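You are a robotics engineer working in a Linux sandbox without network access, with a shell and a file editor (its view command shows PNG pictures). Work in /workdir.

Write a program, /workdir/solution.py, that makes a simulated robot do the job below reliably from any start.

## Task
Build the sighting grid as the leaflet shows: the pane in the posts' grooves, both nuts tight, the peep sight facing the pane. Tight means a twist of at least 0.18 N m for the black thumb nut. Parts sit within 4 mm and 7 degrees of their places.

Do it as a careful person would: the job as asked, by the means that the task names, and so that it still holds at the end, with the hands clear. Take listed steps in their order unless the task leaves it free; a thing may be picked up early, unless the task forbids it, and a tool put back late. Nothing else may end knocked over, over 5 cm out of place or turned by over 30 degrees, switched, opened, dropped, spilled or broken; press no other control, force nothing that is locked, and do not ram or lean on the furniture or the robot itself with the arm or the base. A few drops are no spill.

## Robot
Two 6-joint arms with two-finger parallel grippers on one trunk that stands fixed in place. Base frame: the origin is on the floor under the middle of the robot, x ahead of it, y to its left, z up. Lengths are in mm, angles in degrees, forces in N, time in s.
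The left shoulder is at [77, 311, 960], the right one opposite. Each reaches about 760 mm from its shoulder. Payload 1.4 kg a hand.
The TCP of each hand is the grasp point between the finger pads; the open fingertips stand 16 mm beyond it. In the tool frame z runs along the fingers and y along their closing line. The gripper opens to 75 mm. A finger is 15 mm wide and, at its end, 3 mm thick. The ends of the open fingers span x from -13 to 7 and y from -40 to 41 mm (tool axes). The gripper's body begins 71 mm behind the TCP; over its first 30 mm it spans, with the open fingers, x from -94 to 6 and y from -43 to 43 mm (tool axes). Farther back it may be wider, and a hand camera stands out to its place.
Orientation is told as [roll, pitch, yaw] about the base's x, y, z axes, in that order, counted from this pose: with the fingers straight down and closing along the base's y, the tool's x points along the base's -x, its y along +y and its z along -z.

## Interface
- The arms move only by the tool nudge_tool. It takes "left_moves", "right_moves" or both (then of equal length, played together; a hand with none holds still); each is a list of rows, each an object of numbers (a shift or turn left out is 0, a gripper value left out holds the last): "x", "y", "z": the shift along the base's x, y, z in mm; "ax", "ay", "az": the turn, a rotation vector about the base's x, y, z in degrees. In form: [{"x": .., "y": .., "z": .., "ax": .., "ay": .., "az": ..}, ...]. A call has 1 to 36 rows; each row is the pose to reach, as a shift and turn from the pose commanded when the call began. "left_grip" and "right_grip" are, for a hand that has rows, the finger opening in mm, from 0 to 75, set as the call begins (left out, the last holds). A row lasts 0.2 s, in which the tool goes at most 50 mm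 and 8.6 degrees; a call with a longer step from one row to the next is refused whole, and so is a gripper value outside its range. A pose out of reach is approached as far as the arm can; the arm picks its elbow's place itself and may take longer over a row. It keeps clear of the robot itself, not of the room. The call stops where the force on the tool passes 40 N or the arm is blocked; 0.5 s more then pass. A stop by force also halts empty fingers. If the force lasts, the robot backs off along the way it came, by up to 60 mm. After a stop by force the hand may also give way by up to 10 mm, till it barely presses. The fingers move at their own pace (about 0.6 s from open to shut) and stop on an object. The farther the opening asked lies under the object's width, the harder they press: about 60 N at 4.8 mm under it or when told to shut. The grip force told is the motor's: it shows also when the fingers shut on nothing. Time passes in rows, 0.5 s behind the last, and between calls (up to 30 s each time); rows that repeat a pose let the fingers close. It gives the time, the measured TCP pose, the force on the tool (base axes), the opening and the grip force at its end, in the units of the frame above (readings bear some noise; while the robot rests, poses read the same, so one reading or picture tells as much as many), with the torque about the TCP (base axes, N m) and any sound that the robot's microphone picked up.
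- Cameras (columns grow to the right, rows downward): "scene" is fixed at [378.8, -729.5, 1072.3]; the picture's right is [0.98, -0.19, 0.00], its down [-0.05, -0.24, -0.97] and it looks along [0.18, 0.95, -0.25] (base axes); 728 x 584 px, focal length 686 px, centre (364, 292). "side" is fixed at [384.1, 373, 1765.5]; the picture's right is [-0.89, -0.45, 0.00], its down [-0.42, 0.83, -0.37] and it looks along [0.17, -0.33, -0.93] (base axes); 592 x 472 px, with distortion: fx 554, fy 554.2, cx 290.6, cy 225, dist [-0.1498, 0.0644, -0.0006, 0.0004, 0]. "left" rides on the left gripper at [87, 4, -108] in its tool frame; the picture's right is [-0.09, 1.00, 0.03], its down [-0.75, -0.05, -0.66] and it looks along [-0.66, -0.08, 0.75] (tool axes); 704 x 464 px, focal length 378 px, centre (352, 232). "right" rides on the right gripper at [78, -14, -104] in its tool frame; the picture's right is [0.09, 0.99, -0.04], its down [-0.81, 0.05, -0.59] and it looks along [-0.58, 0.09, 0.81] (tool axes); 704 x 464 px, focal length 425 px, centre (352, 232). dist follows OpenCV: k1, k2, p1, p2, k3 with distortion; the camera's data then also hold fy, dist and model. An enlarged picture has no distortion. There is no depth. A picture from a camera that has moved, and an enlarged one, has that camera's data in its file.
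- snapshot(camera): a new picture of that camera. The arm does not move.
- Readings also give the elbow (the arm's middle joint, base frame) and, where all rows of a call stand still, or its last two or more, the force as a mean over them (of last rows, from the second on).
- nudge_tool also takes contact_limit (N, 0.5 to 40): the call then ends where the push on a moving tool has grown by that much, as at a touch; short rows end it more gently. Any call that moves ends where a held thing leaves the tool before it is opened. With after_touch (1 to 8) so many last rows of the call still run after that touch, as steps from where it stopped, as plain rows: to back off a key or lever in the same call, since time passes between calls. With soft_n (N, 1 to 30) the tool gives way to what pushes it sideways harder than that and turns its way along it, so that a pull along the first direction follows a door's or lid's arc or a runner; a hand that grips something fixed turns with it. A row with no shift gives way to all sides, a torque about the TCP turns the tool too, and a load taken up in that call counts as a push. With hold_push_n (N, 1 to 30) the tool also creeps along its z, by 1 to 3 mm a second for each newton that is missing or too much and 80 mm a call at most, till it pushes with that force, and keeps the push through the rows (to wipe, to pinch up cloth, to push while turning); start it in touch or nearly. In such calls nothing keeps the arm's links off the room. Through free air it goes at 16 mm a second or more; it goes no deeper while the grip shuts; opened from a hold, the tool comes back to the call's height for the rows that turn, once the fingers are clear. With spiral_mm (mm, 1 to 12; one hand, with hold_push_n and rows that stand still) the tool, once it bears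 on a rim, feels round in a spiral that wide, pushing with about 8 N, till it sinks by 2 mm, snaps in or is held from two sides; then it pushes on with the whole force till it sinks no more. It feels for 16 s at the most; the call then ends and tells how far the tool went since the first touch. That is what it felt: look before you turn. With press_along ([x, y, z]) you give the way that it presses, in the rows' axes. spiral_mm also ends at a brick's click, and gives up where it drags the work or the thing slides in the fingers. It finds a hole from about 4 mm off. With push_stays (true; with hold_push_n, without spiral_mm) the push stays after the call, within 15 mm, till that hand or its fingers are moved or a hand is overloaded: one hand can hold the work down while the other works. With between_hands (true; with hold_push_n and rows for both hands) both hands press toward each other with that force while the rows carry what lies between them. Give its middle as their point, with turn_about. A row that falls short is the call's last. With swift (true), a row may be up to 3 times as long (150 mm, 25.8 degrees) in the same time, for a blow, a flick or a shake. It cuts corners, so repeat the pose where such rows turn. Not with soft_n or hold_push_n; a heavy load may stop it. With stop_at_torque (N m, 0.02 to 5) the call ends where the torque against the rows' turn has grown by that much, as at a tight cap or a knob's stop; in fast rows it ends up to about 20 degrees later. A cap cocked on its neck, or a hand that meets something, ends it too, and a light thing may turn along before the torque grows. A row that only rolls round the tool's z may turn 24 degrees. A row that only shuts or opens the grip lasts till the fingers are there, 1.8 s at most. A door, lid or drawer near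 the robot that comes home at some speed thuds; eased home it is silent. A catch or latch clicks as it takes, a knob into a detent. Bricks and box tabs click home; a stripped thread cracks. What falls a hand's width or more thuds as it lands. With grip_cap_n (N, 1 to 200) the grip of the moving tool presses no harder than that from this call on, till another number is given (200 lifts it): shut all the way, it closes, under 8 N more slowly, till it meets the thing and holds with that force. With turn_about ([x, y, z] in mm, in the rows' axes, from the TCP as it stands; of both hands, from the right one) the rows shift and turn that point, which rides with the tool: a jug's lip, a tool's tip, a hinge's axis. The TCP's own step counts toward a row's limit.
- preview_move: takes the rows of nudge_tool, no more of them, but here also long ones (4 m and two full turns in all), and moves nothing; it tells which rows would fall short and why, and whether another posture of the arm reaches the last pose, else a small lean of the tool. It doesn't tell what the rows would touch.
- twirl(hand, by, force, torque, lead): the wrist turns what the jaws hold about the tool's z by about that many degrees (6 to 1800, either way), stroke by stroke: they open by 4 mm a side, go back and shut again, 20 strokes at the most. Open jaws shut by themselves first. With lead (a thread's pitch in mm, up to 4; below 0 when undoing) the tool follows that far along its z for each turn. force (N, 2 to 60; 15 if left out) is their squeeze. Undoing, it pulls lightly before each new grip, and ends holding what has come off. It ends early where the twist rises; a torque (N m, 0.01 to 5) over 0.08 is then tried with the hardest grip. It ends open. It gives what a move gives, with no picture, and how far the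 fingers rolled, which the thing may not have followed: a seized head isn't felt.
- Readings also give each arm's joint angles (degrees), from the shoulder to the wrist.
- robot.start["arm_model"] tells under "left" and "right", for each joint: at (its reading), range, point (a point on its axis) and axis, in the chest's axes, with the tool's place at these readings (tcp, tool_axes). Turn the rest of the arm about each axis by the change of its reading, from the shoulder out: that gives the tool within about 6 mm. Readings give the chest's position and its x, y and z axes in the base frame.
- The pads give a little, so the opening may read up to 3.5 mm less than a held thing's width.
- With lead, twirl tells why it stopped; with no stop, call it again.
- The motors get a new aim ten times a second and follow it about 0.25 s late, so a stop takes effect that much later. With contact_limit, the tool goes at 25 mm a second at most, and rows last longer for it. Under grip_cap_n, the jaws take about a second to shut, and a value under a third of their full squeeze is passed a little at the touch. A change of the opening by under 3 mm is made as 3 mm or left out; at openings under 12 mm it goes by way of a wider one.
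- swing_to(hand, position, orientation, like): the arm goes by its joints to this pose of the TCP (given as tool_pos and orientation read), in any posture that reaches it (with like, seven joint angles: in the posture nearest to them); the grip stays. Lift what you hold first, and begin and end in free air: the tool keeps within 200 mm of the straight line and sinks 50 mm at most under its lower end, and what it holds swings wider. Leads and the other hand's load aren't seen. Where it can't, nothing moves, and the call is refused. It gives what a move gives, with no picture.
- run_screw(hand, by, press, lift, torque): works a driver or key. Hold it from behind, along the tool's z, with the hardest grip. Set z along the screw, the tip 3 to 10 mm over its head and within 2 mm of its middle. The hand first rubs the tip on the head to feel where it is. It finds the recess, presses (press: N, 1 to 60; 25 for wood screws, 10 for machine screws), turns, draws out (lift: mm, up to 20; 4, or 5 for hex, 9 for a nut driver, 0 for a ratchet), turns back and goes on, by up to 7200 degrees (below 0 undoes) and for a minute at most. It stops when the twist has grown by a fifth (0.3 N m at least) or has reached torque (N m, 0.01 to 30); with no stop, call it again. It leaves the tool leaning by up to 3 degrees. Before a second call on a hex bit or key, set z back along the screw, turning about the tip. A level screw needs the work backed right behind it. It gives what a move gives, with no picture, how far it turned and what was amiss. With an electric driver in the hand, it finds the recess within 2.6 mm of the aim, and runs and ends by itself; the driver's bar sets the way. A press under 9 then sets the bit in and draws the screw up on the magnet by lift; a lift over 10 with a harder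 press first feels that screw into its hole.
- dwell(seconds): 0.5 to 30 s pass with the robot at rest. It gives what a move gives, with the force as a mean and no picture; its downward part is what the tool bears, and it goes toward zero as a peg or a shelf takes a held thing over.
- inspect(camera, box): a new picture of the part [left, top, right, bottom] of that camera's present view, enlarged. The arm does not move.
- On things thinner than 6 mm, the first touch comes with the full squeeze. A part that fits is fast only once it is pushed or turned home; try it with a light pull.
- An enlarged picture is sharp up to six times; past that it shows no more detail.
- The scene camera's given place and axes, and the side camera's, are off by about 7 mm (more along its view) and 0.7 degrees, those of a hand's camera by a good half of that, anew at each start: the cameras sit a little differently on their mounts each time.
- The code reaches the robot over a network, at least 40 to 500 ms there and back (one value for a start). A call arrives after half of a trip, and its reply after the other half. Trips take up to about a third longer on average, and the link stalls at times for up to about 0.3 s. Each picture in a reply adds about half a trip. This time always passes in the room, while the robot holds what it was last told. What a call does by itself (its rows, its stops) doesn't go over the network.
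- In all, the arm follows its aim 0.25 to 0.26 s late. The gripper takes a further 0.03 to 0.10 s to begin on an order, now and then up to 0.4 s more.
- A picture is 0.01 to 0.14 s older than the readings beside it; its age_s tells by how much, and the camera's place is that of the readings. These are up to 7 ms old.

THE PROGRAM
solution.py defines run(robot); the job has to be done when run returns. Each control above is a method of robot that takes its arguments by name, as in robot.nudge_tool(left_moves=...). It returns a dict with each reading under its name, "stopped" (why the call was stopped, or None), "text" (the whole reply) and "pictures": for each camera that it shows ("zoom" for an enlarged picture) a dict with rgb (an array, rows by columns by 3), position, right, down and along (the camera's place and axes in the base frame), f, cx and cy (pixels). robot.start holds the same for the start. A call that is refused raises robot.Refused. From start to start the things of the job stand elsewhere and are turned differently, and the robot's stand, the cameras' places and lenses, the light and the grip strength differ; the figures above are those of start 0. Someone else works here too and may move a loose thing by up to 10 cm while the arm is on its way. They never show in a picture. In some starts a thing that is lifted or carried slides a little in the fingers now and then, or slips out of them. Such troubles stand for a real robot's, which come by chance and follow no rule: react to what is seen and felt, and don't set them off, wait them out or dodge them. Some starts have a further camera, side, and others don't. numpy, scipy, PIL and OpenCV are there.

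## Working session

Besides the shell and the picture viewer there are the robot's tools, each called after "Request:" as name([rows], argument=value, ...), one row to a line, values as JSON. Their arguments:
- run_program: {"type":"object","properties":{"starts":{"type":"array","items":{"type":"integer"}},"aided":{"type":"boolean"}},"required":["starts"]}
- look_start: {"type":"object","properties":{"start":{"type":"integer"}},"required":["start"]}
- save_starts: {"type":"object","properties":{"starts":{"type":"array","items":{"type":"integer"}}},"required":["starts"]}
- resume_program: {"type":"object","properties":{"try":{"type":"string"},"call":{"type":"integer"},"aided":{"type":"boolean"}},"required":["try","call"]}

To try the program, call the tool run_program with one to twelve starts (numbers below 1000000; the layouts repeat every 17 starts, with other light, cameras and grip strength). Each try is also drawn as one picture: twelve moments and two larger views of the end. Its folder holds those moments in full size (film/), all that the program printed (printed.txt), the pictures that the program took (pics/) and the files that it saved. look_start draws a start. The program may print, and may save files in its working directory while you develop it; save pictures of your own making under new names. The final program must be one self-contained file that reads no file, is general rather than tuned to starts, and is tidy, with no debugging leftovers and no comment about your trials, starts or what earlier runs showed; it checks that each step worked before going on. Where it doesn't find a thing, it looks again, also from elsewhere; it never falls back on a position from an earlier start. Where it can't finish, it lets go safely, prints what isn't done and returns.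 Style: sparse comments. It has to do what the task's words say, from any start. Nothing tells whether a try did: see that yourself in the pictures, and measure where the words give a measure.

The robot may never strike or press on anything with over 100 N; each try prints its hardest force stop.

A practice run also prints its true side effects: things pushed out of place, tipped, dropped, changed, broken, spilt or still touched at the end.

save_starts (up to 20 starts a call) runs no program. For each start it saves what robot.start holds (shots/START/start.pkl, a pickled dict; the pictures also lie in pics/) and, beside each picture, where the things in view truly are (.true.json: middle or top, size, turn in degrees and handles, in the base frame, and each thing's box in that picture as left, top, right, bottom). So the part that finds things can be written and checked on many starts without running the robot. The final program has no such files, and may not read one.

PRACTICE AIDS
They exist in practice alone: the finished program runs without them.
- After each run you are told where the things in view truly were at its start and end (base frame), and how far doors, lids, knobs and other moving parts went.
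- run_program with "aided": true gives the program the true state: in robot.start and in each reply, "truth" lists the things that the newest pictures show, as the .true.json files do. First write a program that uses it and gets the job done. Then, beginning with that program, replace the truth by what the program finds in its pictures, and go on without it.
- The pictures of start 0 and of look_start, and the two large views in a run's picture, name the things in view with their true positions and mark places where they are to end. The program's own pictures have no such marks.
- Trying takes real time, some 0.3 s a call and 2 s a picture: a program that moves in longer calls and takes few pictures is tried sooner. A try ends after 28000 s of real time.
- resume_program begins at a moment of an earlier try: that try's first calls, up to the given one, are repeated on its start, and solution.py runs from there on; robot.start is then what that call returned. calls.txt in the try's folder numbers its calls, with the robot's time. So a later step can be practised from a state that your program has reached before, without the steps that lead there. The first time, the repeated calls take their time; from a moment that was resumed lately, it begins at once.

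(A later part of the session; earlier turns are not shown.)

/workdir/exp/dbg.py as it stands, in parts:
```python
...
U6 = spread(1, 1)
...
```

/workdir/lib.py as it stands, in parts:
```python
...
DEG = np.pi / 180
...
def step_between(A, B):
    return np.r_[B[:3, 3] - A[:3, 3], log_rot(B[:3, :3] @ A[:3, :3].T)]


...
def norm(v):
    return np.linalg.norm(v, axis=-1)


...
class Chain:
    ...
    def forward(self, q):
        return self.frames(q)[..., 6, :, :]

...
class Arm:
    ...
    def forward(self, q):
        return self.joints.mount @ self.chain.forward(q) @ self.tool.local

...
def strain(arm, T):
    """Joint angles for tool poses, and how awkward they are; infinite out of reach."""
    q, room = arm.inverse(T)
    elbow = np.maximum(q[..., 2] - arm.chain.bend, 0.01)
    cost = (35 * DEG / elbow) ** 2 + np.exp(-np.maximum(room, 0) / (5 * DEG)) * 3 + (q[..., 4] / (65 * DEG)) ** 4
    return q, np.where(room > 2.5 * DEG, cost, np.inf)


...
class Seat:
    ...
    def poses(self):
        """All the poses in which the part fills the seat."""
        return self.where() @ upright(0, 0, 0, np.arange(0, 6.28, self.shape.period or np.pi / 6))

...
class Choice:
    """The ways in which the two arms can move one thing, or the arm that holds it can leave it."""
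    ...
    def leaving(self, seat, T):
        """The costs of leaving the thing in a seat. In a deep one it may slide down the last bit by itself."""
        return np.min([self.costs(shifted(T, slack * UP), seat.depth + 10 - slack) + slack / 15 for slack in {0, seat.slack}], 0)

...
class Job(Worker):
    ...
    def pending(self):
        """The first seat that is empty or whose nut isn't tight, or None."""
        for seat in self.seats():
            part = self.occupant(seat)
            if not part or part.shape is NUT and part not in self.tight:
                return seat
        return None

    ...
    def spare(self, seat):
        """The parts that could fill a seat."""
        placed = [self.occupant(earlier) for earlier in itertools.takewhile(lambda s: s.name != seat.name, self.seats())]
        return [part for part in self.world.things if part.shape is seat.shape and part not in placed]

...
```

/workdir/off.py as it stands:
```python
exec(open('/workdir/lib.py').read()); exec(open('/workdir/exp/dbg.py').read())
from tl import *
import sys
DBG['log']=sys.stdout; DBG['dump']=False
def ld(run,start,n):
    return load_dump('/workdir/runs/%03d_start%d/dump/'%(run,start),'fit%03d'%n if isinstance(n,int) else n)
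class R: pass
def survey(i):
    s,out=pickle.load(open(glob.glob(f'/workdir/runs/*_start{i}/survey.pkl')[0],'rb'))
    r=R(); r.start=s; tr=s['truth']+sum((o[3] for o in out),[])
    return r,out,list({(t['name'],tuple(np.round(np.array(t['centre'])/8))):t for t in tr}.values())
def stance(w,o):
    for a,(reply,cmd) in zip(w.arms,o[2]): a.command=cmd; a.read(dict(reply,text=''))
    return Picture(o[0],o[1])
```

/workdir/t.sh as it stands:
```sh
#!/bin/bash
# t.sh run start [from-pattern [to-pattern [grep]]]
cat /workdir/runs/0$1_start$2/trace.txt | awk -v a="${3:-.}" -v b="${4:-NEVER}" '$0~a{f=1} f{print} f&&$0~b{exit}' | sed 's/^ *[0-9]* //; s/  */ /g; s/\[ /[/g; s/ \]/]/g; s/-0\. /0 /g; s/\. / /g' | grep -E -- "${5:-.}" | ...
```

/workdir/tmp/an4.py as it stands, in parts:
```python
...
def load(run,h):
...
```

Request:
run_program(starts=[3,20,37,1006,1023,54], aided=true)

```text
start 3: the program ran to its end; ended at 150 s after 57 calls; force stops 0; side effects: none; picture: runs/045_start3/film.png
truly, at the start (base frame, mm): grid frame base middle [370.0, 143.0, 757.0], turned -89.0 degrees; grooved post middle [469.0, -97.0, 828.0], turned -126.0 degrees; grooved post middle [419.0, -60.0, 828.0], turned 66.0 degrees; grid pane middle [330.0, 298.0, 804.0], turned 176.0 degrees; top rail middle [218.0, 142.0, 753.0], turned -85.0 degrees; sight stem middle [369.0, 355.0, 772.0], turned 40.0 degrees; peep sight middle [223.0, 341.0, 768.0], turned 115.0 degrees; black thumb nut middle [175.0, 119.0, 754.0], turned 167.0 degrees; black thumb nut middle [267.0, -72.0, 754.0], turned 112.0 degrees; brass column middle [409.0, -214.0, 823.0], turned -58.0 degrees; pane holder middle [330.0, 296.0, 758.0], turned 86.0 degrees; prism arm middle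 [233.0, -255.0, 760.0], turned -51.0 degrees; column holder middle [409.0, -214.0, 760.0], turned -58.0 degrees; lucida board middle [380.0, -442.0, 774.0], turned -68.0 degrees; wooden palm middle [402.0, 452.0, 793.0], turned -91.0 degrees; thick thumb middle [355.0, 527.0, 774.0], turned -102.0 degrees
truly, at the end (base frame, mm): grid frame base middle [370.0, 143.0, 757.0], turned -89.0 degrees; grooved post middle [469.0, -97.0, 828.0], turned -126.0 degrees; grooved post middle [419.0, -60.0, 828.0], turned 66.0 degrees; grid pane middle [330.0, 298.0, 804.0], turned 176.0 degrees; top rail middle [223.0, 132.0, 753.0], turned -60.0 degrees; sight stem middle [369.0, 355.0, 772.0], turned 40.0 degrees; peep sight middle [223.0, 341.0, 768.0], turned 115.0 degrees; black thumb nut middle [268.0, 165.0, 754.0], turned 143.0 degrees; black thumb nut middle [267.0, -72.0, 754.0], turned 112.0 degrees; post holder middle [419.0, -60.0, 756.0], turned 54.0 degrees; pane holder middle [330.0, 296.0, 758.0], turned 86.0 degrees; wooden palm middle [402.0, 452.0, 793.0], turned -91.0 degrees; thick thumb middle [355.0, 527.0, 774.0], turned -102.0 degrees; brass column middle [409.0, -214.0, 823.0], turned -58.0 degrees; column holder middle [409.0, -214.0, 760.0], turned -58.0 degrees; prism arm middle [233.0, -255.0, 760.0], turned -51.0 degrees
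[('nut', array([267., -74., 752.]), 0), ('nut', array([269., 165., 751.]), 0)] 1

start 20: the program ran to its end; ended at 132 s after 57 calls; force stops 0; side effects: none; picture: runs/045_start20/film.png
truly, at the start (base frame, mm): grid frame base middle [370.0, 143.0, 755.0], turned -89.0 degrees; grooved post middle [469.0, -97.0, 827.0], turned -126.0 degrees; grooved post middle [419.0, -60.0, 827.0], turned 66.0 degrees; grid pane middle [330.0, 298.0, 802.0], turned 176.0 degrees; top rail middle [218.0, 142.0, 752.0], turned -85.0 degrees; sight stem middle [369.0, 355.0, 771.0], turned 40.0 degrees; peep sight middle [223.0, 341.0, 766.0], turned 115.0 degrees; black thumb nut middle [175.0, 119.0, 752.0], turned 167.0 degrees; black thumb nut middle [267.0, -72.0, 752.0], turned 112.0 degrees; brass column middle [409.0, -214.0, 821.0], turned -58.0 degrees; pane holder middle [330.0, 296.0, 756.0], turned 86.0 degrees; prism arm middle [233.0, -255.0, 759.0], turned -51.0 degrees; column holder middle [409.0, -214.0, 758.0], turned -58.0 degrees; lucida board middle [380.0, -442.0, 772.0], turned -68.0 degrees; wooden palm middle [402.0, 452.0, 792.0], turned -91.0 degrees; thick thumb middle [355.0, 527.0, 772.0], turned -102.0 degrees
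truly, at the end (base frame, mm): grid frame base middle [370.0, 143.0, 755.0], turned -89.0 degrees; grooved post middle [469.0, -97.0, 827.0], turned -126.0 degrees; grooved post middle [419.0, -60.0, 827.0], turned 66.0 degrees; grid pane middle [330.0, 298.0, 802.0], turned 176.0 degrees; top rail middle [225.0, 131.0, 752.0], turned -61.0 degrees; sight stem middle [369.0, 355.0, 771.0], turned 40.0 degrees; peep sight middle [223.0, 341.0, 766.0], turned 115.0 degrees; black thumb nut middle [268.0, 166.0, 752.0], turned 143.0 degrees; black thumb nut middle [267.0, -72.0, 752.0], turned 112.0 degrees; post holder middle [419.0, -60.0, 755.0], turned 54.0 degrees; pane holder middle [330.0, 296.0, 756.0], turned 86.0 degrees; wooden palm middle [402.0, 452.0, 792.0], turned -91.0 degrees; thick thumb middle [355.0, 527.0, 772.0], turned -102.0 degrees; brass column middle [409.0, -214.0, 821.0], turned -58.0 degrees; column holder middle [409.0, -214.0, 758.0], turned -58.0 degrees; prism arm middle [233.0, -255.0, 759.0], turned -51.0 degrees
[('nut', array([267., -72., 749.]), 0), ('nut', array([266., 167., 748.]), 0)] 1

start 37: the program ran to its end; ended at 152 s after 58 calls; force stops 0; side effects: none; picture: runs/045_start37/film.png
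truly, at the start (base frame, mm): grid frame base middle [370.0, 143.0, 758.0], turned -89.0 degrees; grooved post middle [469.0, -97.0, 829.0], turned -126.0 degrees; grooved post middle [419.0, -60.0, 829.0], turned 66.0 degrees; grid pane middle [330.0, 298.0, 805.0], turned 176.0 degrees; top rail middle [218.0, 142.0, 754.0], turned -85.0 degrees; sight stem middle [369.0, 355.0, 773.0], turned 40.0 degrees; peep sight middle [223.0, 341.0, 768.0], turned 115.0 degrees; black thumb nut middle [175.0, 119.0, 755.0], turned 167.0 degrees; black thumb nut middle [267.0, -72.0, 755.0], turned 112.0 degrees; brass column middle [409.0, -214.0, 824.0], turned -58.0 degrees; pane holder middle [330.0, 296.0, 759.0], turned 86.0 degrees; prism arm middle [233.0, -255.0, 761.0], turned -51.0 degrees; column holder middle [409.0, -214.0, 761.0], turned -58.0 degrees; lucida board middle [380.0, -442.0, 775.0], turned -68.0 degrees; wooden palm middle [402.0, 452.0, 794.0], turned -91.0 degrees; thick thumb middle [355.0, 527.0, 775.0], turned -102.0 degrees
truly, at the end (base frame, mm): grid frame base middle [370.0, 143.0, 758.0], turned -89.0 degrees; grooved post middle [469.0, -97.0, 829.0], turned -126.0 degrees; grooved post middle [419.0, -60.0, 829.0], turned 66.0 degrees; grid pane middle [330.0, 298.0, 805.0], turned 176.0 degrees; top rail middle [229.0, 138.0, 754.0], turned -60.0 degrees; sight stem middle [369.0, 355.0, 773.0], turned 40.0 degrees; peep sight middle [223.0, 341.0, 768.0], turned 115.0 degrees; black thumb nut middle [269.0, 168.0, 755.0], turned 143.0 degrees; black thumb nut middle [267.0, -72.0, 755.0], turned 112.0 degrees; post holder middle [419.0, -60.0, 757.0], turned 54.0 degrees; pane holder middle [330.0, 296.0, 759.0], turned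 86.0 degrees; wooden palm middle [402.0, 452.0, 794.0], turned -91.0 degrees; thick thumb middle [355.0, 527.0, 775.0], turned -102.0 degrees; brass column middle [409.0, -214.0, 824.0], turned -58.0 degrees; column holder middle [409.0, -214.0, 761.0], turned -58.0 degrees; prism arm middle [233.0, -255.0, 761.0], turned -51.0 degrees
[('nut', array([263., -80., 752.]), 0), ('nut', array([266., 161., 752.]), 0)] 1

start 1006: the program ran to its end; ended at 139 s after 60 calls; force stops 0; side effects: none; picture: runs/045_start1006/film.png
truly, at the start (base frame, mm): grid frame base middle [370.0, 143.0, 744.0], turned -89.0 degrees; grooved post middle [469.0, -97.0, 816.0], turned -126.0 degrees; grooved post middle [419.0, -60.0, 816.0], turned 66.0 degrees; grid pane middle [330.0, 298.0, 791.0], turned 176.0 degrees; top rail middle [218.0, 142.0, 741.0], turned -85.0 degrees; sight stem middle [369.0, 355.0, 760.0], turned 40.0 degrees; peep sight middle [223.0, 341.0, 755.0], turned 115.0 degrees; black thumb nut middle [175.0, 119.0, 741.0], turned 167.0 degrees; black thumb nut middle [266.0, -72.0, 741.0], turned 112.0 degrees; post holder middle [419.0, -60.0, 744.0], turned 54.0 degrees; pane holder middle [330.0, 296.0, 745.0], turned 86.0 degrees; brass column middle [409.0, -214.0, 810.0], turned -58.0 degrees; wooden palm middle [402.0, 452.0, 781.0], turned -91.0 degrees; column holder middle [409.0, -214.0, 747.0], turned -58.0 degrees; prism arm middle [233.0, -255.0, 748.0], turned -51.0 degrees; leaflet middle [632.0, 204.0, 866.0], turned -76.0 degrees
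truly, at the end (base frame, mm): grid frame base middle [370.0, 143.0, 744.0], turned -89.0 degrees; grooved post middle [469.0, -97.0, 816.0], turned -126.0 degrees; grooved post middle [419.0, -60.0, 816.0], turned 66.0 degrees; grid pane middle [330.0, 298.0, 791.0], turned 176.0 degrees; top rail middle [215.0, 93.0, 741.0], turned -60.0 degrees; sight stem middle [369.0, 355.0, 760.0], turned 40.0 degrees; peep sight middle [223.0, 341.0, 755.0], turned 115.0 degrees; black thumb nut middle [246.0, 153.0, 741.0], turned 143.0 degrees; black thumb nut middle [266.0, -72.0, 741.0], turned 112.0 degrees; post holder middle [419.0, -60.0, 744.0], turned 54.0 degrees; wooden palm middle [402.0, 452.0, 781.0], turned -91.0 degrees; pane holder middle [330.0, 296.0, 745.0], turned 86.0 degrees; thick thumb middle [355.0, 527.0, 761.0], turned -102.0 degrees; brass column middle [409.0, -214.0, 810.0], turned -58.0 degrees; column holder middle [409.0, -214.0, 747.0], turned -58.0 degrees; prism arm middle [233.0, -255.0, 748.0], turned -51.0 degrees
[('nut', array([242., 149., 741.]), 0), ('nut', array([264., -77., 740.]), 0)] 1

start 1023: the program ran to its end; ended at 137 s after 56 calls; force stops 0; side effects: none; picture: runs/045_start1023/film.png
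truly, at the start (base frame, mm): grid frame base middle [370.0, 143.0, 760.0], turned -89.0 degrees; grooved post middle [469.0, -97.0, 831.0], turned -126.0 degrees; grooved post middle [419.0, -60.0, 831.0], turned 66.0 degrees; grid pane middle [330.0, 298.0, 807.0], turned 176.0 degrees; top rail middle [218.0, 142.0, 756.0], turned -85.0 degrees; sight stem middle [369.0, 355.0, 775.0], turned 40.0 degrees; peep sight middle [223.0, 341.0, 771.0], turned 115.0 degrees; black thumb nut middle [175.0, 119.0, 757.0], turned 167.0 degrees; black thumb nut middle [267.0, -72.0, 757.0], turned 112.0 degrees; brass column middle [409.0, -214.0, 826.0], turned -58.0 degrees; pane holder middle [330.0, 296.0, 761.0], turned 86.0 degrees; prism arm middle [233.0, -255.0, 763.0], turned -51.0 degrees; column holder middle [409.0, -214.0, 763.0], turned -58.0 degrees; lucida board middle [380.0, -442.0, 777.0], turned -68.0 degrees; wooden palm middle [402.0, 452.0, 796.0], turned -91.0 degrees; post holder middle [419.0, -60.0, 759.0], turned 54.0 degrees
truly, at the end (base frame, mm): grid frame base middle [370.0, 143.0, 760.0], turned -89.0 degrees; grooved post middle [469.0, -97.0, 831.0], turned -126.0 degrees; grooved post middle [419.0, -60.0, 831.0], turned 66.0 degrees; grid pane middle [330.0, 298.0, 807.0], turned 176.0 degrees; top rail middle [223.0, 136.0, 756.0], turned -60.0 degrees; sight stem middle [369.0, 355.0, 775.0], turned 40.0 degrees; peep sight middle [223.0, 341.0, 771.0], turned 115.0 degrees; black thumb nut middle [269.0, 167.0, 757.0], turned -178.0 degrees; black thumb nut middle [267.0, -72.0, 757.0], turned 112.0 degrees; post holder middle [419.0, -60.0, 759.0], turned 54.0 degrees; pane holder middle [330.0, 296.0, 761.0], turned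 86.0 degrees; wooden palm middle [402.0, 452.0, 796.0], turned -91.0 degrees; thick thumb middle [355.0, 527.0, 777.0], turned -102.0 degrees; brass column middle [409.0, -214.0, 826.0], turned -58.0 degrees; column holder middle [409.0, -214.0, 763.0], turned -58.0 degrees; prism arm middle [233.0, -255.0, 763.0], turned -51.0 degrees
[('nut', array([260., -70., 753.]), 0), ('nut', array([262., 170., 753.]), 0)] 1

start 54: the program ran to its end; ended at 136 s after 60 calls; force stops 0; side effects: none; picture: runs/045_start54/film.png
truly, at the start (base frame, mm): grid frame base middle [370.0, 143.0, 758.0], turned -89.0 degrees; grooved post middle [469.0, -97.0, 829.0], turned -126.0 degrees; grooved post middle [419.0, -60.0, 829.0], turned 66.0 degrees; grid pane middle [330.0, 298.0, 805.0], turned 176.0 degrees; top rail middle [218.0, 142.0, 754.0], turned -85.0 degrees; sight stem middle [369.0, 355.0, 773.0], turned 40.0 degrees; peep sight middle [223.0, 341.0, 768.0], turned 115.0 degrees; black thumb nut middle [175.0, 119.0, 755.0], turned 167.0 degrees; black thumb nut middle [267.0, -72.0, 755.0], turned 112.0 degrees; brass column middle [409.0, -214.0, 824.0], turned -58.0 degrees; pane holder middle [330.0, 296.0, 759.0], turned 86.0 degrees; prism arm middle [233.0, -255.0, 761.0], turned -51.0 degrees; column holder middle [409.0, -214.0, 761.0], turned -58.0 degrees; lucida board middle [380.0, -442.0, 775.0], turned -68.0 degrees; wooden palm middle [402.0, 452.0, 794.0], turned -91.0 degrees; thick thumb middle [355.0, 527.0, 775.0], turned -102.0 degrees
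truly, at the end (base frame, mm): grid frame base middle [370.0, 143.0, 758.0], turned -89.0 degrees; grooved post middle [469.0, -97.0, 829.0], turned -126.0 degrees; grooved post middle [419.0, -60.0, 829.0], turned 66.0 degrees; grid pane middle [330.0, 298.0, 805.0], turned 176.0 degrees; top rail middle [226.0, 132.0, 754.0], turned -61.0 degrees; sight stem middle [369.0, 355.0, 773.0], turned 40.0 degrees; peep sight middle [223.0, 341.0, 768.0], turned 115.0 degrees; black thumb nut middle [269.0, 166.0, 755.0], turned 143.0 degrees; black thumb nut middle [267.0, -72.0, 755.0], turned 112.0 degrees; post holder middle [419.0, -60.0, 757.0], turned 54.0 degrees; pane holder middle [330.0, 296.0, 759.0], turned 86.0 degrees; wooden palm middle [402.0, 452.0, 794.0], turned -91.0 degrees; thick thumb middle [355.0, 527.0, 775.0], turned -102.0 degrees; brass column middle [409.0, -214.0, 824.0], turned -58.0 degrees; column holder middle [409.0, -214.0, 761.0], turned -58.0 degrees; prism arm middle [233.0, -255.0, 761.0], turned -51.0 degrees
[('nut', array([268., -71., 752.]), 0), ('nut', array([269., 167., 751.]), 0)] 1
```

```bash
cd /workdir; rm -rf bak/src045; cp -r src bak/src045; ./t.sh 43 1015 '===== nut' NEVER '=====|SETBACK|STEP|RESULT|SURVEY|stroke|nudge|in hand| seen' | head -90
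```

```text
===== nut on stud 1 left 0.5 tilt 49 clock 440.8
in hand [0.99 0.14 -2.76 -0.19 -1.75 0.16] 25.1
 seen [-7.77 -7.77] [-0.37 0.34 -7.77 0.13 -1.06 -0.01]
RESULT nut [-0.13 0.09 -0.23 -0.45 -1.19 0.6] [-0.29 -0.29]
STEP 7 clock 511.2
===== screw left tilt 10 arc 195 clock 511.2
 stroke False 6.2 24.7 [0.05, -0.04, -0.06]
 stroke False 6.1 25.5 [0.02, 0.02, -0.01]
 stroke False 5.9 25.1 [0.05, 0.02, 0.04]
 stroke False 5.8 24.7 [-0.05, 0.0, 0.03]
 stroke False 5.2 24.7 [0.01, 0.05, 0.06]
 stroke False 4.8 24.7 [0.05, 0.06, 0.01]
 stroke False 4.0 24.7 [0.0, 0.06, 0.06]
 stroke True 3.7 25.1 [-0.02, 0.08, 0.07]
 nudge 0 0.14 [0.0, 0.01, 0.1] 0.1
 nudge 9 0.08 [0.19, -0.01, 0.07] 46.0
 nudge 9 0.1 [0.18, 0.05, 0.09] 46.8
 nudge 9 0.12 [0.13, -0.02, 0.12] 47.2
 nudge 9 0.11 [0.07, -0.07, 0.12] 46.7
SETBACK the nut doesn't get tight
SURVEY [] base 3/0 0 1 1 1 1 1 2 1 1 1 0
STEP 8 clock 767.0
===== screw left tilt 10 arc 205 clock 744.4
 stroke False 2.0 0.0 [0.02, -0.01, -0.04]
 stroke False 2.3 25.1 [0.02, 0.02, 0.02]
 stroke False 2.0 25.1 [0.02, 0.02, 0.0]
 stroke False 1.8 24.7 [0.07, 0.02, 0.04]
 stroke True 1.2 24.7 [-0.04, 0.01, 0.08]
 nudge 0 0.09 [0.07, -0.04, 0.1] 0.0
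 nudge 9 0.33 [0.07, 0.04, 0.33] 46.1
 nudge 9 0.55 [0.12, 0.03, 0.54] 47.8
SETBACK the left arm doesn't reach far enough
SURVEY [] base 3/0 0 1 1 1 2 2 2 1 1 1 0
STEP 9 clock 961.2
===== screw left tilt 20 arc 160 clock 938.6
 stroke True 0.4 24.7 [0.06, 0.0, 0.06]
 nudge 0 0.1 [0.03, 0.0, 0.1] 0.1
 nudge 9 0.57 [0.09, 0.0, 0.56] 46.5
 nudge 9 0.6 [0.07, 0.03, 0.59] 46.2
STEP 10 clock 1022.1
===== nut on stud 2 right 1.0 tilt -25 clock 1022.1
in hand [0.31 0.19 1.53 0.5 5.21 0.07] 24.7
 seen [0.51 0.51] [-1.54 2.34 0.49 3.45 -1.9 -0.02]
 seen [-0.06 -0.06] [-1.72 3.29 -0.06 3.55 -1.33 -0.06]
 seen [-0.03 -0.03] [-2.51 2.94 -0.02 3.15 -2.3 -0.03]
 seen [-0.63 -0.63] [-3.6 0.87 -0.6 3.2 -2.22 -0.05]
 seen [-0.76 -0.76] [-4.37 1.01 -0.72 3.31 -1.53 -0.07]
SETBACK the nut doesn't go on stud 2
SURVEY [] base 5/1 0 4 8 2 2 1 2 19 6 9 1
STEP 11 clock 1590.7
===== nut on stud 2 right 0.5 tilt -27 clock 1590.7
 seen [-0.3 -0.3] [-2.73 1.86 -0.28 3.2 -1.46 -0.05]
 seen [0.26 0.26] [-3.51 3.9 0.22 2.95 -1.71 -0.01]
 seen [0.73 0.73] [-4.99 0.98 0.79 3.39 -3.07 -0.]
 seen [-7.26 -7.26] [-1.68 1.91 -7.3 -0.4 0.53 -0.01]
RESULT nut [-0.08 2.64 0.45 -0.22 0.33 0.02] [0.63 0.63]
STEP 12 clock 2005.6
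===== screw right tilt 0 arc 230 clock 2005.6
 stroke False 6.7 24.7 [-0.08, -0.07, 0.03]
 stroke False 5.6 25.1 [-0.07, 0.0, 0.02]
 stroke False 4.9 24.7 [-0.06, 0.05, 0.07]
 stroke False 3.6 25.1 [-0.01, 0.0, 0.02]
 stroke False 2.8 24.7 [-0.03, 0.02, 0.02]
 stroke False 2.0 25.1 [-0.02, -0.01, 0.04]
 stroke False 1.6 24.3 [0.02, 0.01, 0.04]
 stroke False 1.3 25.1 [-0.06, -0.03, 0.03]
 stroke False 1.0 24.3 [0.01, -0.01, 0.04]
 stroke True 0.5 24.7 [-0.05, 0.07, -0.01]
 nudge 0 0.08 [-0.02, -0.04, 0.08] 0.0
 nudge 9 0.47 [-0.01, -0.04, 0.48] 46.8
 nudge 9 0.42 [-0.03, 0.04, 0.43] 44.8
STEP 13 clock 2240.6
===== stem in the base right 0.4 tilt 34 clock 2240.6
in hand [1.76 0.34 0.29 0.26 1.18 0.03] 17.5
 seen [-8.03 -8.] [-0.31 -0.54 -8.02 0.11 0.1 0.43]
RESULT stem [0.49 -0.11 0.47 -0.45 -0.2 -1.37] [0.6 0.48]
STEP 14 clock 2285.2
===== peep sight on the stem left 1.2 tilt 10 clock 2285.2
in hand [0.78 -0.12 -0.64 -0.17 -1.04 -0.21] 17.9
 seen [-0.13 0.02] [-0.67 2.23 0.01 -1.13 -0.56 -0.67]
 seen [-9.1 -9.22] [-0.08 -1.84 -9.12 1.06 1.91 -0.28]
RESULT peep sight [1.55 -0.78 -0.68 1.26 1.17 -0.12] [-0.57 -0.61]
SURVEY [] base 5/2 0 5 10 2 2 1 1 6 5 5 1
```

```bash
cd /workdir && ./t.sh 43 1015 'STEP 10' 'SETBACK' | head -60; grep -E "nut|base" runs/043_start1015/truth.txt | sed 's/black thumb nut/nut/; s/grid frame //; s/\.0//g' | tr '\n' ';'; echo; grep -h "nudge" runs/04[0-3]_start*/trace.txt | awk '{ if ($3==0) printf "\n%s:", $4; else printf " %s", $4 }' | tr '\n' '|'
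```

```text
STEP 10 clock 1022.1
===== nut on stud 2 right 1.0 tilt -25 clock 1022.1
 fit 280 all right base 0.47 lder 0.52 post 0.74 nut 0.46
 fit 281 inger ri:83/0.75 ri:86/0.50 [0.1 0.2 0.4 0 0 0.]
 fit 282 nut ri:41/0.46 [0 0 0 0 0 -0.2]
 fit 283 nut ri:55/0.54 [0.1 0 0.1 0 0 -0.5]
at grasp [2.23 2.51 0.75 0.44 -0.57 -0.72]
opening 24.7 22.9
 fit 284 nut ri:40/0.53 si:38/0.47 [-1.2 2.5 1.6 -0.5 0.2 0.]
 load 0 0 0.45
 fit 285 nut ri:50/0.53 si:40/0.61 [-0.8 3.8 -0.4 5.7 2.7 0.4]
 load 0 0.25 0.51
in hand [0.31 0.19 1.53 0.5 5.21 0.07] 24.7
 fit 286 all left lder 0.70 post 0.59 pane 0.71 rail 0.60
 fit 287 all right base 0.84 lder 0.65 post 0.14 rail 0.68
 fit 288 post ri:11/0.14 sc:113/0.59 si:76/0.84 le:84/0.56 [0.1 0.3 0.2 0 0 -0.1]
 fit 289 nut ri:52/0.41 sc:92/0.38 si:39/0.34 le:101/0.40 [-0.3 1 1.5 -0.3 2.2 0.1]
 load 0 0 0.41
 fit 290 nut ri:48/0.46 sc:96/0.35 si:37/0.33 le:102/0.41 [-0.2 1 1.6 -0.6 1.8 0.1]
 load 0 0.25 0.39
 fit 291 nut ri:44/0.58 sc:97/0.58 si:36/0.51 le:108/0.57 [0 -0.1 4.9 -6.8 -0.1 0.1]
 load 3 0.15 0.52
 fit 292 post sc:104/0.65 si:77/0.88 le:67/0.62 [0.1 0.1 0.1 0 0 -0.]
 fit 293 nut ri:39/0.66 sc:100/0.50 si:44/0.56 le:105/0.60 [0.1 0.2 0.5 0.2 -0.2 0.]
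 load 0 0 0.58
 aim 9.257132040329141 [4.89 0.29 1.93 -1.4 -0.19 0.01] doubt [0.11 0.1 0.08 0.28 0.38 1.08]
 fit 294 post sc:102/0.64 si:77/0.62 le:66/0.69 [0 0.1 0 0 0 -0.]
 fit 295 nut ri:44/0.63 sc:98/0.49 si:46/0.56 le:106/0.57 [-0.2 0.7 0.6 0 -0.2 -0.]
 load 0 0 0.57
 aim 6.894157402308371 [3.77 -0.05 2.73 -1.76 1.48 -0.] doubt [0.1 0.09 0.07 0.28 0.37 1.11]
 fit 296 post sc:102/0.13 si:77/0.09 le:65/0.12 [0 0 0 0 0 0.]
 fit 297 post sc:102/0.78 si:78/0.61 le:65/0.70 [0.5 -0.1 0.2 -0.5 -0.1 -0.]
 fit 298 nut ri:39/0.70 sc:97/0.49 si:44/0.57 le:103/0.56 [0.1 0.3 0.1 0 0 -0.]
 load 0 0 0.57
 aim 4.84090102015596 [2.63 -0.22 2.74 -2.72 1.15 -0.] doubt [0.14 0.13 0.11 0.3 0.4 1.15]
 fit 299 post sc:103/0.60 si:78/0.62 le:69/0.66 [0.3 0.1 0.1 0 -0.1 0.1]
 fit 300 nut ri:41/0.64 sc:95/0.50 si:44/0.57 le:99/0.55 [-0.1 -0.2 0 0.1 0 -0.2]
 load 0 0 0.56
 aim 4.637238857836528 [2.16 -1.11 2.71 -2.81 1.35 -0.01] doubt [0.12 0.11 0.09 0.29 0.39 1.13]
 lower [0.37 0.37] [1.48 -1.7 -0.36 -2.67 2.07 -0.01]
 lower [0.22 0.22] [0.54 -4.02 -0.19 -4.2 2.63 0.01]
 lower [0.86 0.86] [-0.01 -6.12 -0.83 -5.85 3.33 0.05]
 lower [0.85 0.85] [-1.08 -6.92 -0.82 -7.36 4.03 0.09]
 entered [0.18 0.18]
 fit 301 post sc:83/0.72 si:56/0.98 le:36/0.82 [0.2 0.3 0 -0.3 0.3 -0.2]
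 fit 302 nut ri:42/0.64 sc:91/0.52 si:42/0.56 le:95/0.55 [0.3 -0.2 0.4 0.1 0 0.1]
 load 0 0 0.55
 seen [0.51 0.51] [-1.54 2.34 0.49 3.45 -1.9 -0.02]
 fit 303 post sc:111/0.58 si:72/0.65 le:72/0.53 [0.1 -0.2 0.1 0.5 -0.3 -0.9]
 fit 304 nut ri:40/0.68 sc:96/0.41 si:42/0.51 le:102/0.51 [-0.2 0.3 -0.3 -0.1 0 -0.1]
 load 0 0 0.54
 aim 11.984048254263676 [5.98 -1.41 1.12 -0.66 -0.8 -0.] doubt [0.15 0.14 0.1 0.32 0.42 1.13]
 fit 305 post sc:99/0.62 si:76/0.66 le:64/0.51 [0.1 0.1 0 0 0 -0.]
 fit 306 nut ri:42/0.62 sc:95/0.43 si:44/0.52 le:104/0.44 [0.2 0 0.3 0.1 -0.2 0.6]
 load 0 0 0.52
 aim 6.938958306940338 [3.55 -1.2 2.89 -1.95 1.6 -0.02] doubt [0.12 0.11 0.09 0.31 0.41 1.13]
 fit 307 post sc:100/0.56 si:76/0.57 le:68/0.40 [0.1 0.1 0 0 0 0.]
 fit 308 nut ri:40/0.56 sc:96/0.43 si:44/0.44 le:105/0.45 [-0.6 1.3 0.1 -0.2 0.2 0.8]
 load 0 0 0.51
 aim 5.7161256495198405 [2.96 -1.02 2.92 -1.74 1.08 -0.01] doubt [0.12 0.11 0.08 0.31 0.39 1.15]
2  base [403, -57, 751] -91 0;2  nut [226, -166, 748] -51 0;2  nut [271, -81, 748] 158 0;204  nut [270, -80, 761] 158 1;205  nut [456, 15, 923] -145 2;209  nut [450, 12, 913] -146 2;211  nut [454, 18, 911] -145 2;214  nut [453, 16, 912] -145 2;216  nut [452, 17, 901] -144 0;224  nut [452, 17, 899] -177 0;231  nut [452, 17, 897] -92 0;254  base [406, -59, 751] -93 0;254  nut [457, 12, 895] -158 0;283  nut [217, -166, 759] -52 1;285  nut [439, -137, 924] -81 4;291  nut [440, -136, 910] -81 3;293  nut [441, -135, 909] -82 3;295  nut [442, -134, 910] -83 4;300  nut [444, -131, 910] -85 4;300  nut [458, 14, 895] 178 0;302  nut [439, -133, 911] -85 1;316  nut [441, -133, 909] -88 3;326  nut [438, -134, 912] -90 2;337  nut [442, -132, 910] -91 5;339  nut [439, -132, 913] -91 2;352  nut [257, -449, 1011] -20 25;361  nut [440, -136, 928] -82 3;365  nut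 [446, -135, 919] -82 3;367  nut [443, -135, 909] -83 4;388  nut [439, -135, 911] -89 2;390  nut [441, -134, 905] -89 4;399  nut [444, -133, 910] -91 4;401  nut [443, -134, 913] -91 1;411  nut [442, -135, 902] -91 1;415  nut [445, -135, 901] -92 0;421  nut [445, -135, 899] -46 0;425  nut [445, -134, 897] 130 0;428  nut [444, -135, 895] -103 0;
|0.11: 0.38 0.46|0.09: 0.46 0.33|0.1: 0.37 0.41|0.13: 0.46 0.45|0.03: 0.4 0.5|0.13: 0.44 0.44|0.07: 0.41 0.39|0.08: 0.41 0.53|0.07: 0.42 0.57|0.11: 0.43 0.54|0.06: 0.47 0.49|0.07: 0.35 0.48|0.05: 0.35 0.4|0.05: 0.45 0.5|0.11: 0.4 0.49|0.05: 0.41 0.25|0.01: 0.08 0.1 0.09 0.11|0.08: 0.12 0.11 0.13 0.09|0.07: 0.1 0.08 0.1 0.09|0.05: 0.06 0.09 0.06 0.08|0.06: 0.07 0.14 0.11 0.09|0.03: 0.06 0.07 0.08 0.08|0.11: 0.4 0.54|0.06: 0.37 0.49|0.07: 0.43 0.53|0.09: 0.4 0.51|0.1: 0.46 0.51|0.13: 0.4 0.53|0.03: 0.44 0.48|0.07: 0.43 0.5|0.04: 0.39 0.55|0.05: 0.37 0.48|0.06: 0.36 0.55|0.06: 0.4 0.52|0.12: 0.37 0.48|0.05: 0.46 0.61|0.06: 0.41 0.46|0.11: 0.36 0.42|0.14: 0.41 0.45|0.05: 0.38 0.57|0.07: 0.36 0.35|0.05: 0.41 0.51|0.1: 0.23 0.36 0.5|0.14: 0.08 0.1 0.12 0.11|0.09: 0.33 0.55|0.1: 0.57 0.6|0.08: 0.47 0.42|0.09: 0.46 0.53|0.11: 0.44 0.52|0.07: 0.38 0.49|0.08: 0.51 0.56|0.06: 0.43 0.37|0.06: 0.27 0.49|0.1: 0.41 0.24|0.11: 0.39 0.46|0.13: 0.41 0.56|0.11: 0.28 0.31 0.45|0.07: 0.34 0.28|0.08: 0.37 0.52|0.08: 0.44 0.44
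```

```bash
cd /workdir && export OMP_NUM_THREADS=1 OPENBLAS_NUM_THREADS=1; (cat tmp/p5.py; cat <<'E'
for n in (283,288,294,296,299,305,367):
    w,p,t=ld(43,1015,n); a=w.arms[1]
    print(n,(a.q/DEG).round(1),'read',(a.joints.read/DEG).round(1),'cmd',(a.command/DEG).round(1),strain(a,a.T)[1].round(1))
w,J=ld(43,1015,'step10'); seat=J.pending(); c=Choice(w,J.spare(seat)[0]); G=c.grasps
L=np.min([c.leaving(seat,T) for T in seat.poses()],0)
for a in (0,1):
    tot=c.taking[a]+L[a]; tl=np.round(np.arctan2(-G[:,2,0],-G[:,2,2])/DEG)
    print(a,[(int(x),round(float(tot[tl==x].min()),1)) for x in range(-45,51,5)])
E
)|python3 - | tail -50;  ./t.sh 43 1015 'STEP 10' 'STEP 11' | grep -A45 SETBACK | cut -c1-130
```

```text
283 [  8.2  27.3 147.   14.1 -24.8  72.6] read [  8.8  26.5 146.5  16.1 -23.3  71.5] cmd [ 10.4  26.  146.3  16.  -22.9  72.7] 0.1
288 [  9.8  24.3  93.8  56.6 -20.3 106.8] read [ 10.3  23.2  93.5  58.1 -18.9 105.5] cmd [ 10.9  24.2  90.1  60.5 -17.6 105.4] 0.5
294 [  7.5  24.2 101.2  46.7 -27.5 106.6] read [  7.9  23.2 100.9  48.3 -26.1 105.4] cmd [  8.3  23.6  98.9  49.8 -25.8 105.2] 0.5
296 [  7.6  24.1 101.5  46.1 -28.  107.8] read [  8.   23.1 101.2  47.7 -26.4 106.6] cmd [  8.5  23.1  99.3  49.4 -25.  106.5] 0.6
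299 [  7.9  23.5 102.3  44.9 -27.8 109.1] read [  8.3  22.5 102.1  46.5 -26.2 107.9] cmd [  8.9  22.4 100.1  48.4 -24.4 107.9] 0.7
305 [  8.2  22.1 104.2  43.4 -26.8 111.3] read [  8.7  21.1 103.9  45.  -25.2 110.2] cmd [  9.1  21.3 101.9  46.6 -24.1 110.3] 1.0
367 [  7.2  25.4  97.2  50.7 -27.8 105.7] read [  7.7  24.3  96.9  52.2 -26.5 104.5] cmd [  8.4  25.2  95.   54.1 -25.3 104.7] 0.5
0 [(-45, inf), (-40, inf), (-35, inf), (-30, inf), (-25, inf), (-20, inf), (-15, inf), (-10, inf), (-5, inf), (0, inf), (5, inf), (10, inf), (15, inf), (20, inf), (25, inf), (30, inf), (35, 3.7), (40, 1.7), (45, 2.8), (50, 2.7)]
1 [(-45, inf), (-40, inf), (-35, 1.1), (-30, 1.0), (-25, 1.0), (-20, 1.1), (-15, 1.1), (-10, 1.1), (-5, 3.0), (0, 3.0), (5, 3.0), (10, 2.8), (15, 2.7), (20, 2.6), (25, 2.5), (30, 2.5), (35, 2.5), (40, 2.6), (45, 2.7), (50, 2.8)]
SETBACK the nut doesn't go on stud 2
FREE 4 clock 1554.3
 fit 353 all left base 0.54 lder 0.57 lder 0.59 post 0.46 post 0.54 pane 0.37 nut 0.69 stem 0.59 ight 0.53 rail 0.51
 fit 354 all scene base 0.61 lder 0.51 lder 0.48 post 0.42 post 0.22 pane 0.57 nut 0.64 stem 0.67 ight 0.63 rail 0.58
 fit 355 all left base 0.57 lder 0.74 lder 0.70 post 0.40 post 0.36 pane 0.48 nut 0.61 stem 0.66 rail 0.61
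 fit 356 all left base 0.62 lder 0.41 lder 0.72 post 0.37 pane 0.53 nut 0.70 stem 0.63 ight 0.46 rail 0.49
 fit 357 all side base 0.72 lder 0.59 lder 0.59 post 0.71 post 0.28 pane 0.46 nut 0.53 stem 0.53 ight 0.44 rail 0.56
 fit 358 all left base 0.59 lder 0.73 lder 0.63 post 0.50 post 0.45 nut 0.67 stem 0.73 rail 0.55
 fit 359 all left base 0.59 lder 0.60 lder 0.66 post 0.83 stem 0.74 ight 0.67
 fit 360 all left lder 0.60
 fit 361 all scene base 0.61 lder 0.50 lder 0.47 post 0.31 post 0.21 pane 0.56 nut 0.62 stem 0.70 ight 0.66 rail 0.59 base 0.73 ld
confirm base 0.68
confirm pane holder 0.62
confirm post holder 0.64
confirm post 0.45
confirm post 0.41
confirm pane 0.49
confirm rail 0.58
confirm nut 0.69
confirm stem 0.68
confirm peep sight 0.57
SURVEY [] base 5/1 0 4 8 2 2 1 2 19 6 9 1
STEP 11 clock 1590.7
```

```bash
cd /workdir && export OMP_NUM_THREADS=1 OPENBLAS_NUM_THREADS=1; ./t.sh 43 1015 . 'STEP 11' 'ANCHOR|TEXT|=====|SETBACK' | cut -c1-150; cat > tmp/gl.py <<'E'
def glides(run,st):
    h=open('runs/%03d_start%d/glides.pkl'%(run,st),'rb'); G=[]
    try:
        while 1: G.append(pickle.load(h))
    except EOFError: return G
E
(cat tmp/p5.py tmp/gl.py; cat <<'E'
w=ld(43,1015,'step1')[0]; a=w.arms[1]
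G=[g for g in glides(43,1015) if g[0]=='right']
E=np.array([step_between(a.chain.forward(g[2][-1]),a.chain.forward(g[3]))/U6 for g in G])
for k in range(0,len(E),8): print(k,np.median(E[k:k+8],0).round(1),(G[k][5]/DEG).round(1))
E
)|python3 - | tail -50
```

```text
===== post in socket 1 right 0.3 tilt 40 clock 54.0
===== post in socket 2 right 0.3 tilt 30 clock 135.7
===== pane in the grooves left 0.7 tilt 45 clock 187.8
===== rail on the posts right 1.3 tilt 29 clock 260.0
TEXT ['stopped in row 5 (right hand): the held thing left the tool; the commanded pose is now the measured one']
ANCHOR stopped in row 5 (right hand): the held thing left the tool; the commanded pose is now the measured one []
SETBACK the right arm was stopped in row 5 (right hand): the held thing left the tool; the commanded pose is now the measured one
===== rail on the posts left 1.4 tilt 50 clock 348.1
===== nut on stud 1 left 0.5 tilt 49 clock 440.8
===== screw left tilt 10 arc 195 clock 511.2
TEXT ['stopped in row 8 (left hand): the torque grew by the amount asked; the commanded pose is now the measured one']
ANCHOR stopped in row 8 (left hand): the torque grew by the amount asked; the commanded pose is now the measured one []
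SETBACK the nut doesn't get tight
===== screw left tilt 10 arc 205 clock 744.4
TEXT ['stopped in row 31 (left hand): the torque grew by the amount asked; the commanded pose is now the measured one']
ANCHOR stopped in row 31 (left hand): the torque grew by the amount asked; the commanded pose is now the measured one []
SETBACK the left arm doesn't reach far enough
===== screw left tilt 20 arc 160 clock 938.6
TEXT ['stopped in row 12 (left hand): the torque grew by the amount asked; the commanded pose is now the measured one']
ANCHOR stopped in row 12 (left hand): the torque grew by the amount asked; the commanded pose is now the measured one []
===== nut on stud 2 right 1.0 tilt -25 clock 1022.1
SETBACK the nut doesn't go on stud 2
184 [-2.7  1.1 -3.2  1.  -0.2 -0.1] [ 0.  -0.   0.   0.   0.1  0. ]
192 [-2.7  0.8 -3.3  1.5 -0.2 -0.1] [ 0.  -0.   0.   0.   0.1  0. ]
200 [-2.5  0.5 -3.1  1.5 -0.1 -0. ] [ 0.  -0.   0.   0.   0.1  0. ]
208 [-2.7  0.9 -2.9  1.5 -0.2 -0. ] [ 0.  -0.   0.   0.   0.1  0. ]
216 [-2.5  1.  -2.8  1.2 -0.4 -0.2] [ 0.  -0.   0.   0.   0.1  0. ]
224 [-2.3  0.7 -3.9  1.3 -0.1 -0.2] [ 0.  -0.   0.   0.   0.1  0. ]
232 [-2.1  0.4 -3.8  1.  -0.3 -0.1] [ 0.  -0.   0.   0.   0.1  0. ]
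240 [-3.4 -0.  -3.5  0.9 -0.6  0.1] [ 0.  -0.   0.   0.   0.1  0. ]
248 [-3.4  0.6 -3.9  1.  -0.7  0.7] [ 0.  -0.   0.   0.   0.1  0. ]
256 [-3.6  0.6 -4.   1.2 -0.6  0.8] [ 0.  -0.   0.   0.   0.1  0. ]
264 [-3.9  0.7 -4.   1.3 -0.7  0.9] [ 0.  -0.   0.   0.   0.1  0. ]
272 [-3.3  1.2 -4.2  0.6 -0.6  0.6] [ 0.  -0.   0.   0.   0.1  0. ]
280 [-3.2 -0.2 -4.1  0.4 -0.6  0.5] [ 0.  -0.   0.   0.   0.1  0. ]
288 [-3.8  0.2 -4.2  0.5 -0.6  0.7] [ 0.  -0.   0.   0.   0.1  0. ]
296 [-3.5  0.1 -4.2  0.6 -0.7  0.6] [ 0.  -0.   0.   0.   0.1  0. ]
304 [-3.6  0.9 -4.2  0.9 -0.8  0.8] [ 0.  -0.   0.   0.   0.1  0. ]
312 [-4.2  0.6 -4.   0.8 -0.9  0.8] [ 0.  -0.   0.   0.   0.1  0. ]
320 [-6.  -0.7 -0.8  1.1 -0.4 -0.2] [ 0.  -0.   0.   0.   0.1  0. ]
328 [-2.9 -0.5 -3.3  1.  -0.1 -0.3] [ 0.  -0.   0.   0.   0.1  0. ]
336 [-3.2  0.1 -3.2  1.1 -0.1 -0.2] [ 0.  -0.   0.   0.   0.1  0. ]
344 [-3.2  0.2 -3.2  1.4  0.1 -0.2] [ 0.  -0.   0.   0.   0.1  0. ]
352 [-2.8  0.3 -3.3  1.5  0.3 -0.2] [ 0.  -0.   0.   0.   0.1  0. ]
360 [-2.9  0.2 -3.   1.3 -0.1 -0.1] [ 0.  -0.   0.   0.   0.1  0. ]
368 [-3.   0.4 -3.2  1.4 -0.  -0.1] [ 0.  -0.   0.   0.   0.1  0. ]
376 [-4.6  0.4 -3.   0.9  0.1 -0.2] [ 0.  -0.   0.   0.   0.1  0. ]
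384 [-3.9  1.4 -3.1  0.9  0.  -0.1] [ 0.  -0.   0.   0.   0.1  0. ]
392 [-3.5  1.3 -2.9  1.9  0.3 -0.1] [ 0.  -0.   0.   0.   0.1  0. ]
400 [-3.7  1.3 -2.7  1.8  0.2 -0.2] [ 0.  -0.   0.   0.   0.1  0. ]
408 [-3.6  1.4 -2.7  1.8  0.   0. ] [ 0.  -0.   0.   0.   0.1  0. ]
416 [-3.6  1.5 -2.8  1.8 -0.1  0. ] [ 0.  -0.   0.   0.   0.1  0. ]
424 [-3.3  0.7 -3.   1.3 -0.1 -0.2] [ 0.  -0.   0.   0.   0.1  0. ]
432 [-4.4  0.1 -7.5  0.8  0.3 -0.2] [ 0.  -0.   0.   0.   0.1  0. ]
440 [-4.7  0.1  0.   0.8 -0.3 -0.1] [ 0.  -0.   0.   0.   0.1  0. ]
448 [-5.3 -0.2 -1.4  1.1 -0.2 -0.2] [ 0.  -0.   0.   0.   0.1  0. ]
456 [-5.6 -0.5 -2.4  1.  -0.1 -0.3] [ 0.  -0.   0.   0.   0.1  0. ]
464 [-5.5  0.1 -2.6  1.4 -0.   0.3] [ 0.  -0.   0.   0.   0.1  0. ]
472 [-5.5  0.3 -2.4  1.5  0.   0.2] [ 0.  -0.   0.   0.   0.1  0. ]
480 [-4.2 -0.4 -2.1  0.3 -0.6  0.1] [ 0.  -0.   0.   0.   0.1  0. ]
488 [-4.5  0.6 -2.3  0.5 -0.6  0.5] [ 0.  -0.   0.   0.   0.1  0. ]
496 [-4.2  0.1 -2.3  0.4 -0.6  0.4] [ 0.  -0.   0.   0.   0.1  0. ]
504 [-3.9  0.7 -2.5  0.4 -0.6  0.6] [ 0.  -0.   0.   0.   0.1  0. ]
512 [-3.7  0.7 -2.4  0.5 -0.5  0.5] [ 0.  -0.   0.   0.   0.1  0. ]
520 [-3.7  1.3 -2.1  0.7 -0.5  0.5] [ 0.  -0.   0.   0.   0.1  0. ]
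528 [-5.4  1.  -0.2  0.1 -1.1 -0.4] [ 0.  -0.   0.   0.   0.1  0. ]
536 [-4.4 -0.9  0.4  0.  -0.9 -0.3] [ 0.  -0.   0.   0.   0.1  0. ]
544 [-3.1  0.2  0.6 -0.1 -0.8 -0.1] [ 0.  -0.   0.   0.   0.1  0. ]
552 [ 0.1  0.8 -0.2  0.1 -0.1  0.2] [ 0.  -0.   0.   0.   0.1  0. ]
560 [ 0.2 -0.3  0.  -0.  -0.   0.1] [ 0.  -0.   0.   0.   0.1  0. ]
568 [-0.1  0.4 -0.1 -0.1 -0.1  0.1] [ 0.   0.   0.  -0.   0.1  0.1]
576 [-0.5  1.6  0.6 -0.1  0.   0.2] [ 0.   0.   0.  -0.   0.1  0.1]
```

```bash
cd /workdir && export OMP_NUM_THREADS=1 OPENBLAS_NUM_THREADS=1; (cat tmp/p5.py tmp/gl.py; cat <<'E'
w=ld(43,1015,'step1')[0]; a=w.arms[1]
G=[g for g in glides(43,1015) if g[0]=='right']
E=np.array([step_between(a.chain.forward(g[2][-1]),a.chain.forward(g[3]))/U6 for g in G])
for k in range(26,50): print(k,E[k].round(1),a.chain.forward(G[k][3])[:3,3].round(),G[k][4])
print('runs with drift:')
for f in sorted(glob.glob('runs/04[0-3]_start*/glides.pkl')):
    r,s=int(f[5:8]),int(f.split('start')[1].split('/')[0]); o=''
    for a in w.arms:
        G=[g for g in glides(r,s) if g[0]==a.side]
        if len(G)<12: continue
        E=np.array([step_between(a.chain.forward(g[2][-1]),a.chain.forward(g[3]))/U6 for g in G]); M=ndimage.median_filter(E,(15,1))
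        m=norm(M[:,:2]).max(),norm(M[:,3:]).max()
        if m[0]>1.5 or m[1]>.8: o+=' %s %.1f %.1f (%d of %d)'%(a.side,*m,norm(M[:,:2]).argmax(),len(G))
    if o: print(r,s,o)
E
)|python3 - | tail -50; grep -n -B1 -A2 swing_to runs/043_start1015/calls.txt | cut -c1-330 | head -5
```

```text
29 [ 1.4  0.2  0.8  0.3 -0.4  0. ] [523. -57. 751.] 12.0
30 [-1.2 -0.5 -1.8 -0.3  0.6  0. ] [522. -57. 763.] 6
31 [-1.1  1.5  0.1  0.1  0.4  0.3] [ 266. -444. 1016.] 28.0
32 [ 2.5  1.9  5.   0.6 -1.1 -0. ] [ 312. -109. 1027.] 28.0
33 [-1.9 -0.8 -1.8 -0.5  0.5 -0.1] [ 245.  -97. 1064.] 28.0
34 [ 0.1  0.6 -1.  -0.1  0.  -0.1] [ 324. -147.  995.] 28.0
35 [-0.2  0.8 -0.2 -0.1 -0.1  0.1] [ 387. -179. 1022.] 28.0
36 [-1.  -1.5  0.5 -0.  -0.   0.2] [ 316. -379. 1018.] 28.0
37 [ 1.7  1.9 -1.3 -0.   0.1  0.2] [ 344. -477. 1059.] 28.0
38 [ 0.1  0.8 -0.   0.5  0.1 -0.1] [ 268. -445. 1016.] 28.0
39 [ 0.   0.   0.5 -0.5 -0.2  0.8] [ 335. -111. 1016.] 28.0
40 [-1.4 -0.1 -0.1 -0.   0.2 -0.4] [ 266. -445. 1016.] 28.0
41 [-0.3  0.6  0.1  0.2  0.1  0.2] [ 283.  -78. 1026.] 28.0
42 [-1.4  0.7 -0.3  0.1  0.2 -0.1] [ 266. -445. 1016.] 28.0
43 [ 28.1 -21.1  -5.   -5.   -6.7  -0.1] [ 294. -466. 1051.] 12.0
44 [-2.2  1.5 -1.8  0.5  0.5 -0.3] [ 265. -444. 1015.] 28.0
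45 [-1.4  2.4  0.9 -0.1 -0.1  0.1] [ 308. -108. 1023.] 28.0
46 [-2.1  0.5 -1.8  0.2  0.7 -0.2] [ 244.  -96. 1064.] 28.0
47 [-2.2  1.9 -2.  -0.2  0.2 -0.2] [ 322. -146.  994.] 28.0
48 [-1.9  1.7 -0.8 -0.5 -0.2 -0.2] [ 385. -178. 1021.] 28.0
49 [-3.2  2.  -2.1 -0.4  0.9  0.2] [ 314. -376. 1015.] 28.0
runs with drift:
40 21  left 1.8 0.6 (28 of 95) right 3.0 0.9 (99 of 141)
40 23  left 3.4 0.7 (124 of 127) right 3.3 1.2 (64 of 119)
40 24  right 1.6 0.4 (56 of 118)
40 26  left 1.6 1.1 (108 of 113) right 2.3 0.5 (115 of 191)
40 27  right 3.0 1.2 (68 of 117)
40 31  left 2.6 0.8 (107 of 112)
40 33  left 2.9 1.2 (28 of 31)
42 1005  left 1.6 0.4 (59 of 92) right 3.3 0.4 (64 of 104)
42 1006  left 1.5 0.4 (47 of 241) right 7.1 3.4 (69 of 81)
42 1007  left 1.7 0.5 (95 of 102) right 2.8 1.1 (104 of 146)
42 1008  right 3.6 0.6 (174 of 179)
42 1009  left 5.1 0.9 (120 of 123) right 2.1 0.9 (77 of 119)
42 1010  right 4.1 0.5 (59 of 96)
42 1011  right 2.5 1.0 (27 of 31)
42 1012  left 5.1 1.9 (98 of 101)
42 1013  left 2.1 1.0 (103 of 128) right 3.7 1.1 (75 of 157)
42 1014  left 2.2 0.8 (73 of 134) right 3.8 1.1 (88 of 120)
42 1016  left 2.4 0.5 (111 of 112)
43 1006  right 1.8 0.9 (45 of 81)
43 1013  left 2.4 0.7 (53 of 98) right 2.8 0.8 (70 of 122)
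43 1015  left 3.6 0.7 (94 of 158) right 5.8 1.9 (542 of 577)
43 1017  left 1.8 0.7 (55 of 103) right 2.6 0.9 (62 of 100)
43 1018  left 1.9 0.4 (151 of 196) right 5.3 1.7 (31 of 38)
43 1019  left 3.1 1.7 (34 of 39)
43 1020  right 3.9 1.3 (46 of 50)
43 1021  left 1.9 0.6 (62 of 103)
43 1022  left 2.3 0.4 (63 of 103)
43 1023  right 3.0 0.6 (66 of 81)
194-194 290.9 s nudge_tool
195:195 291.7 s swing_to
196-196 292.8 s nudge_tool
197-197 294.1 s nudge_tool
--
```

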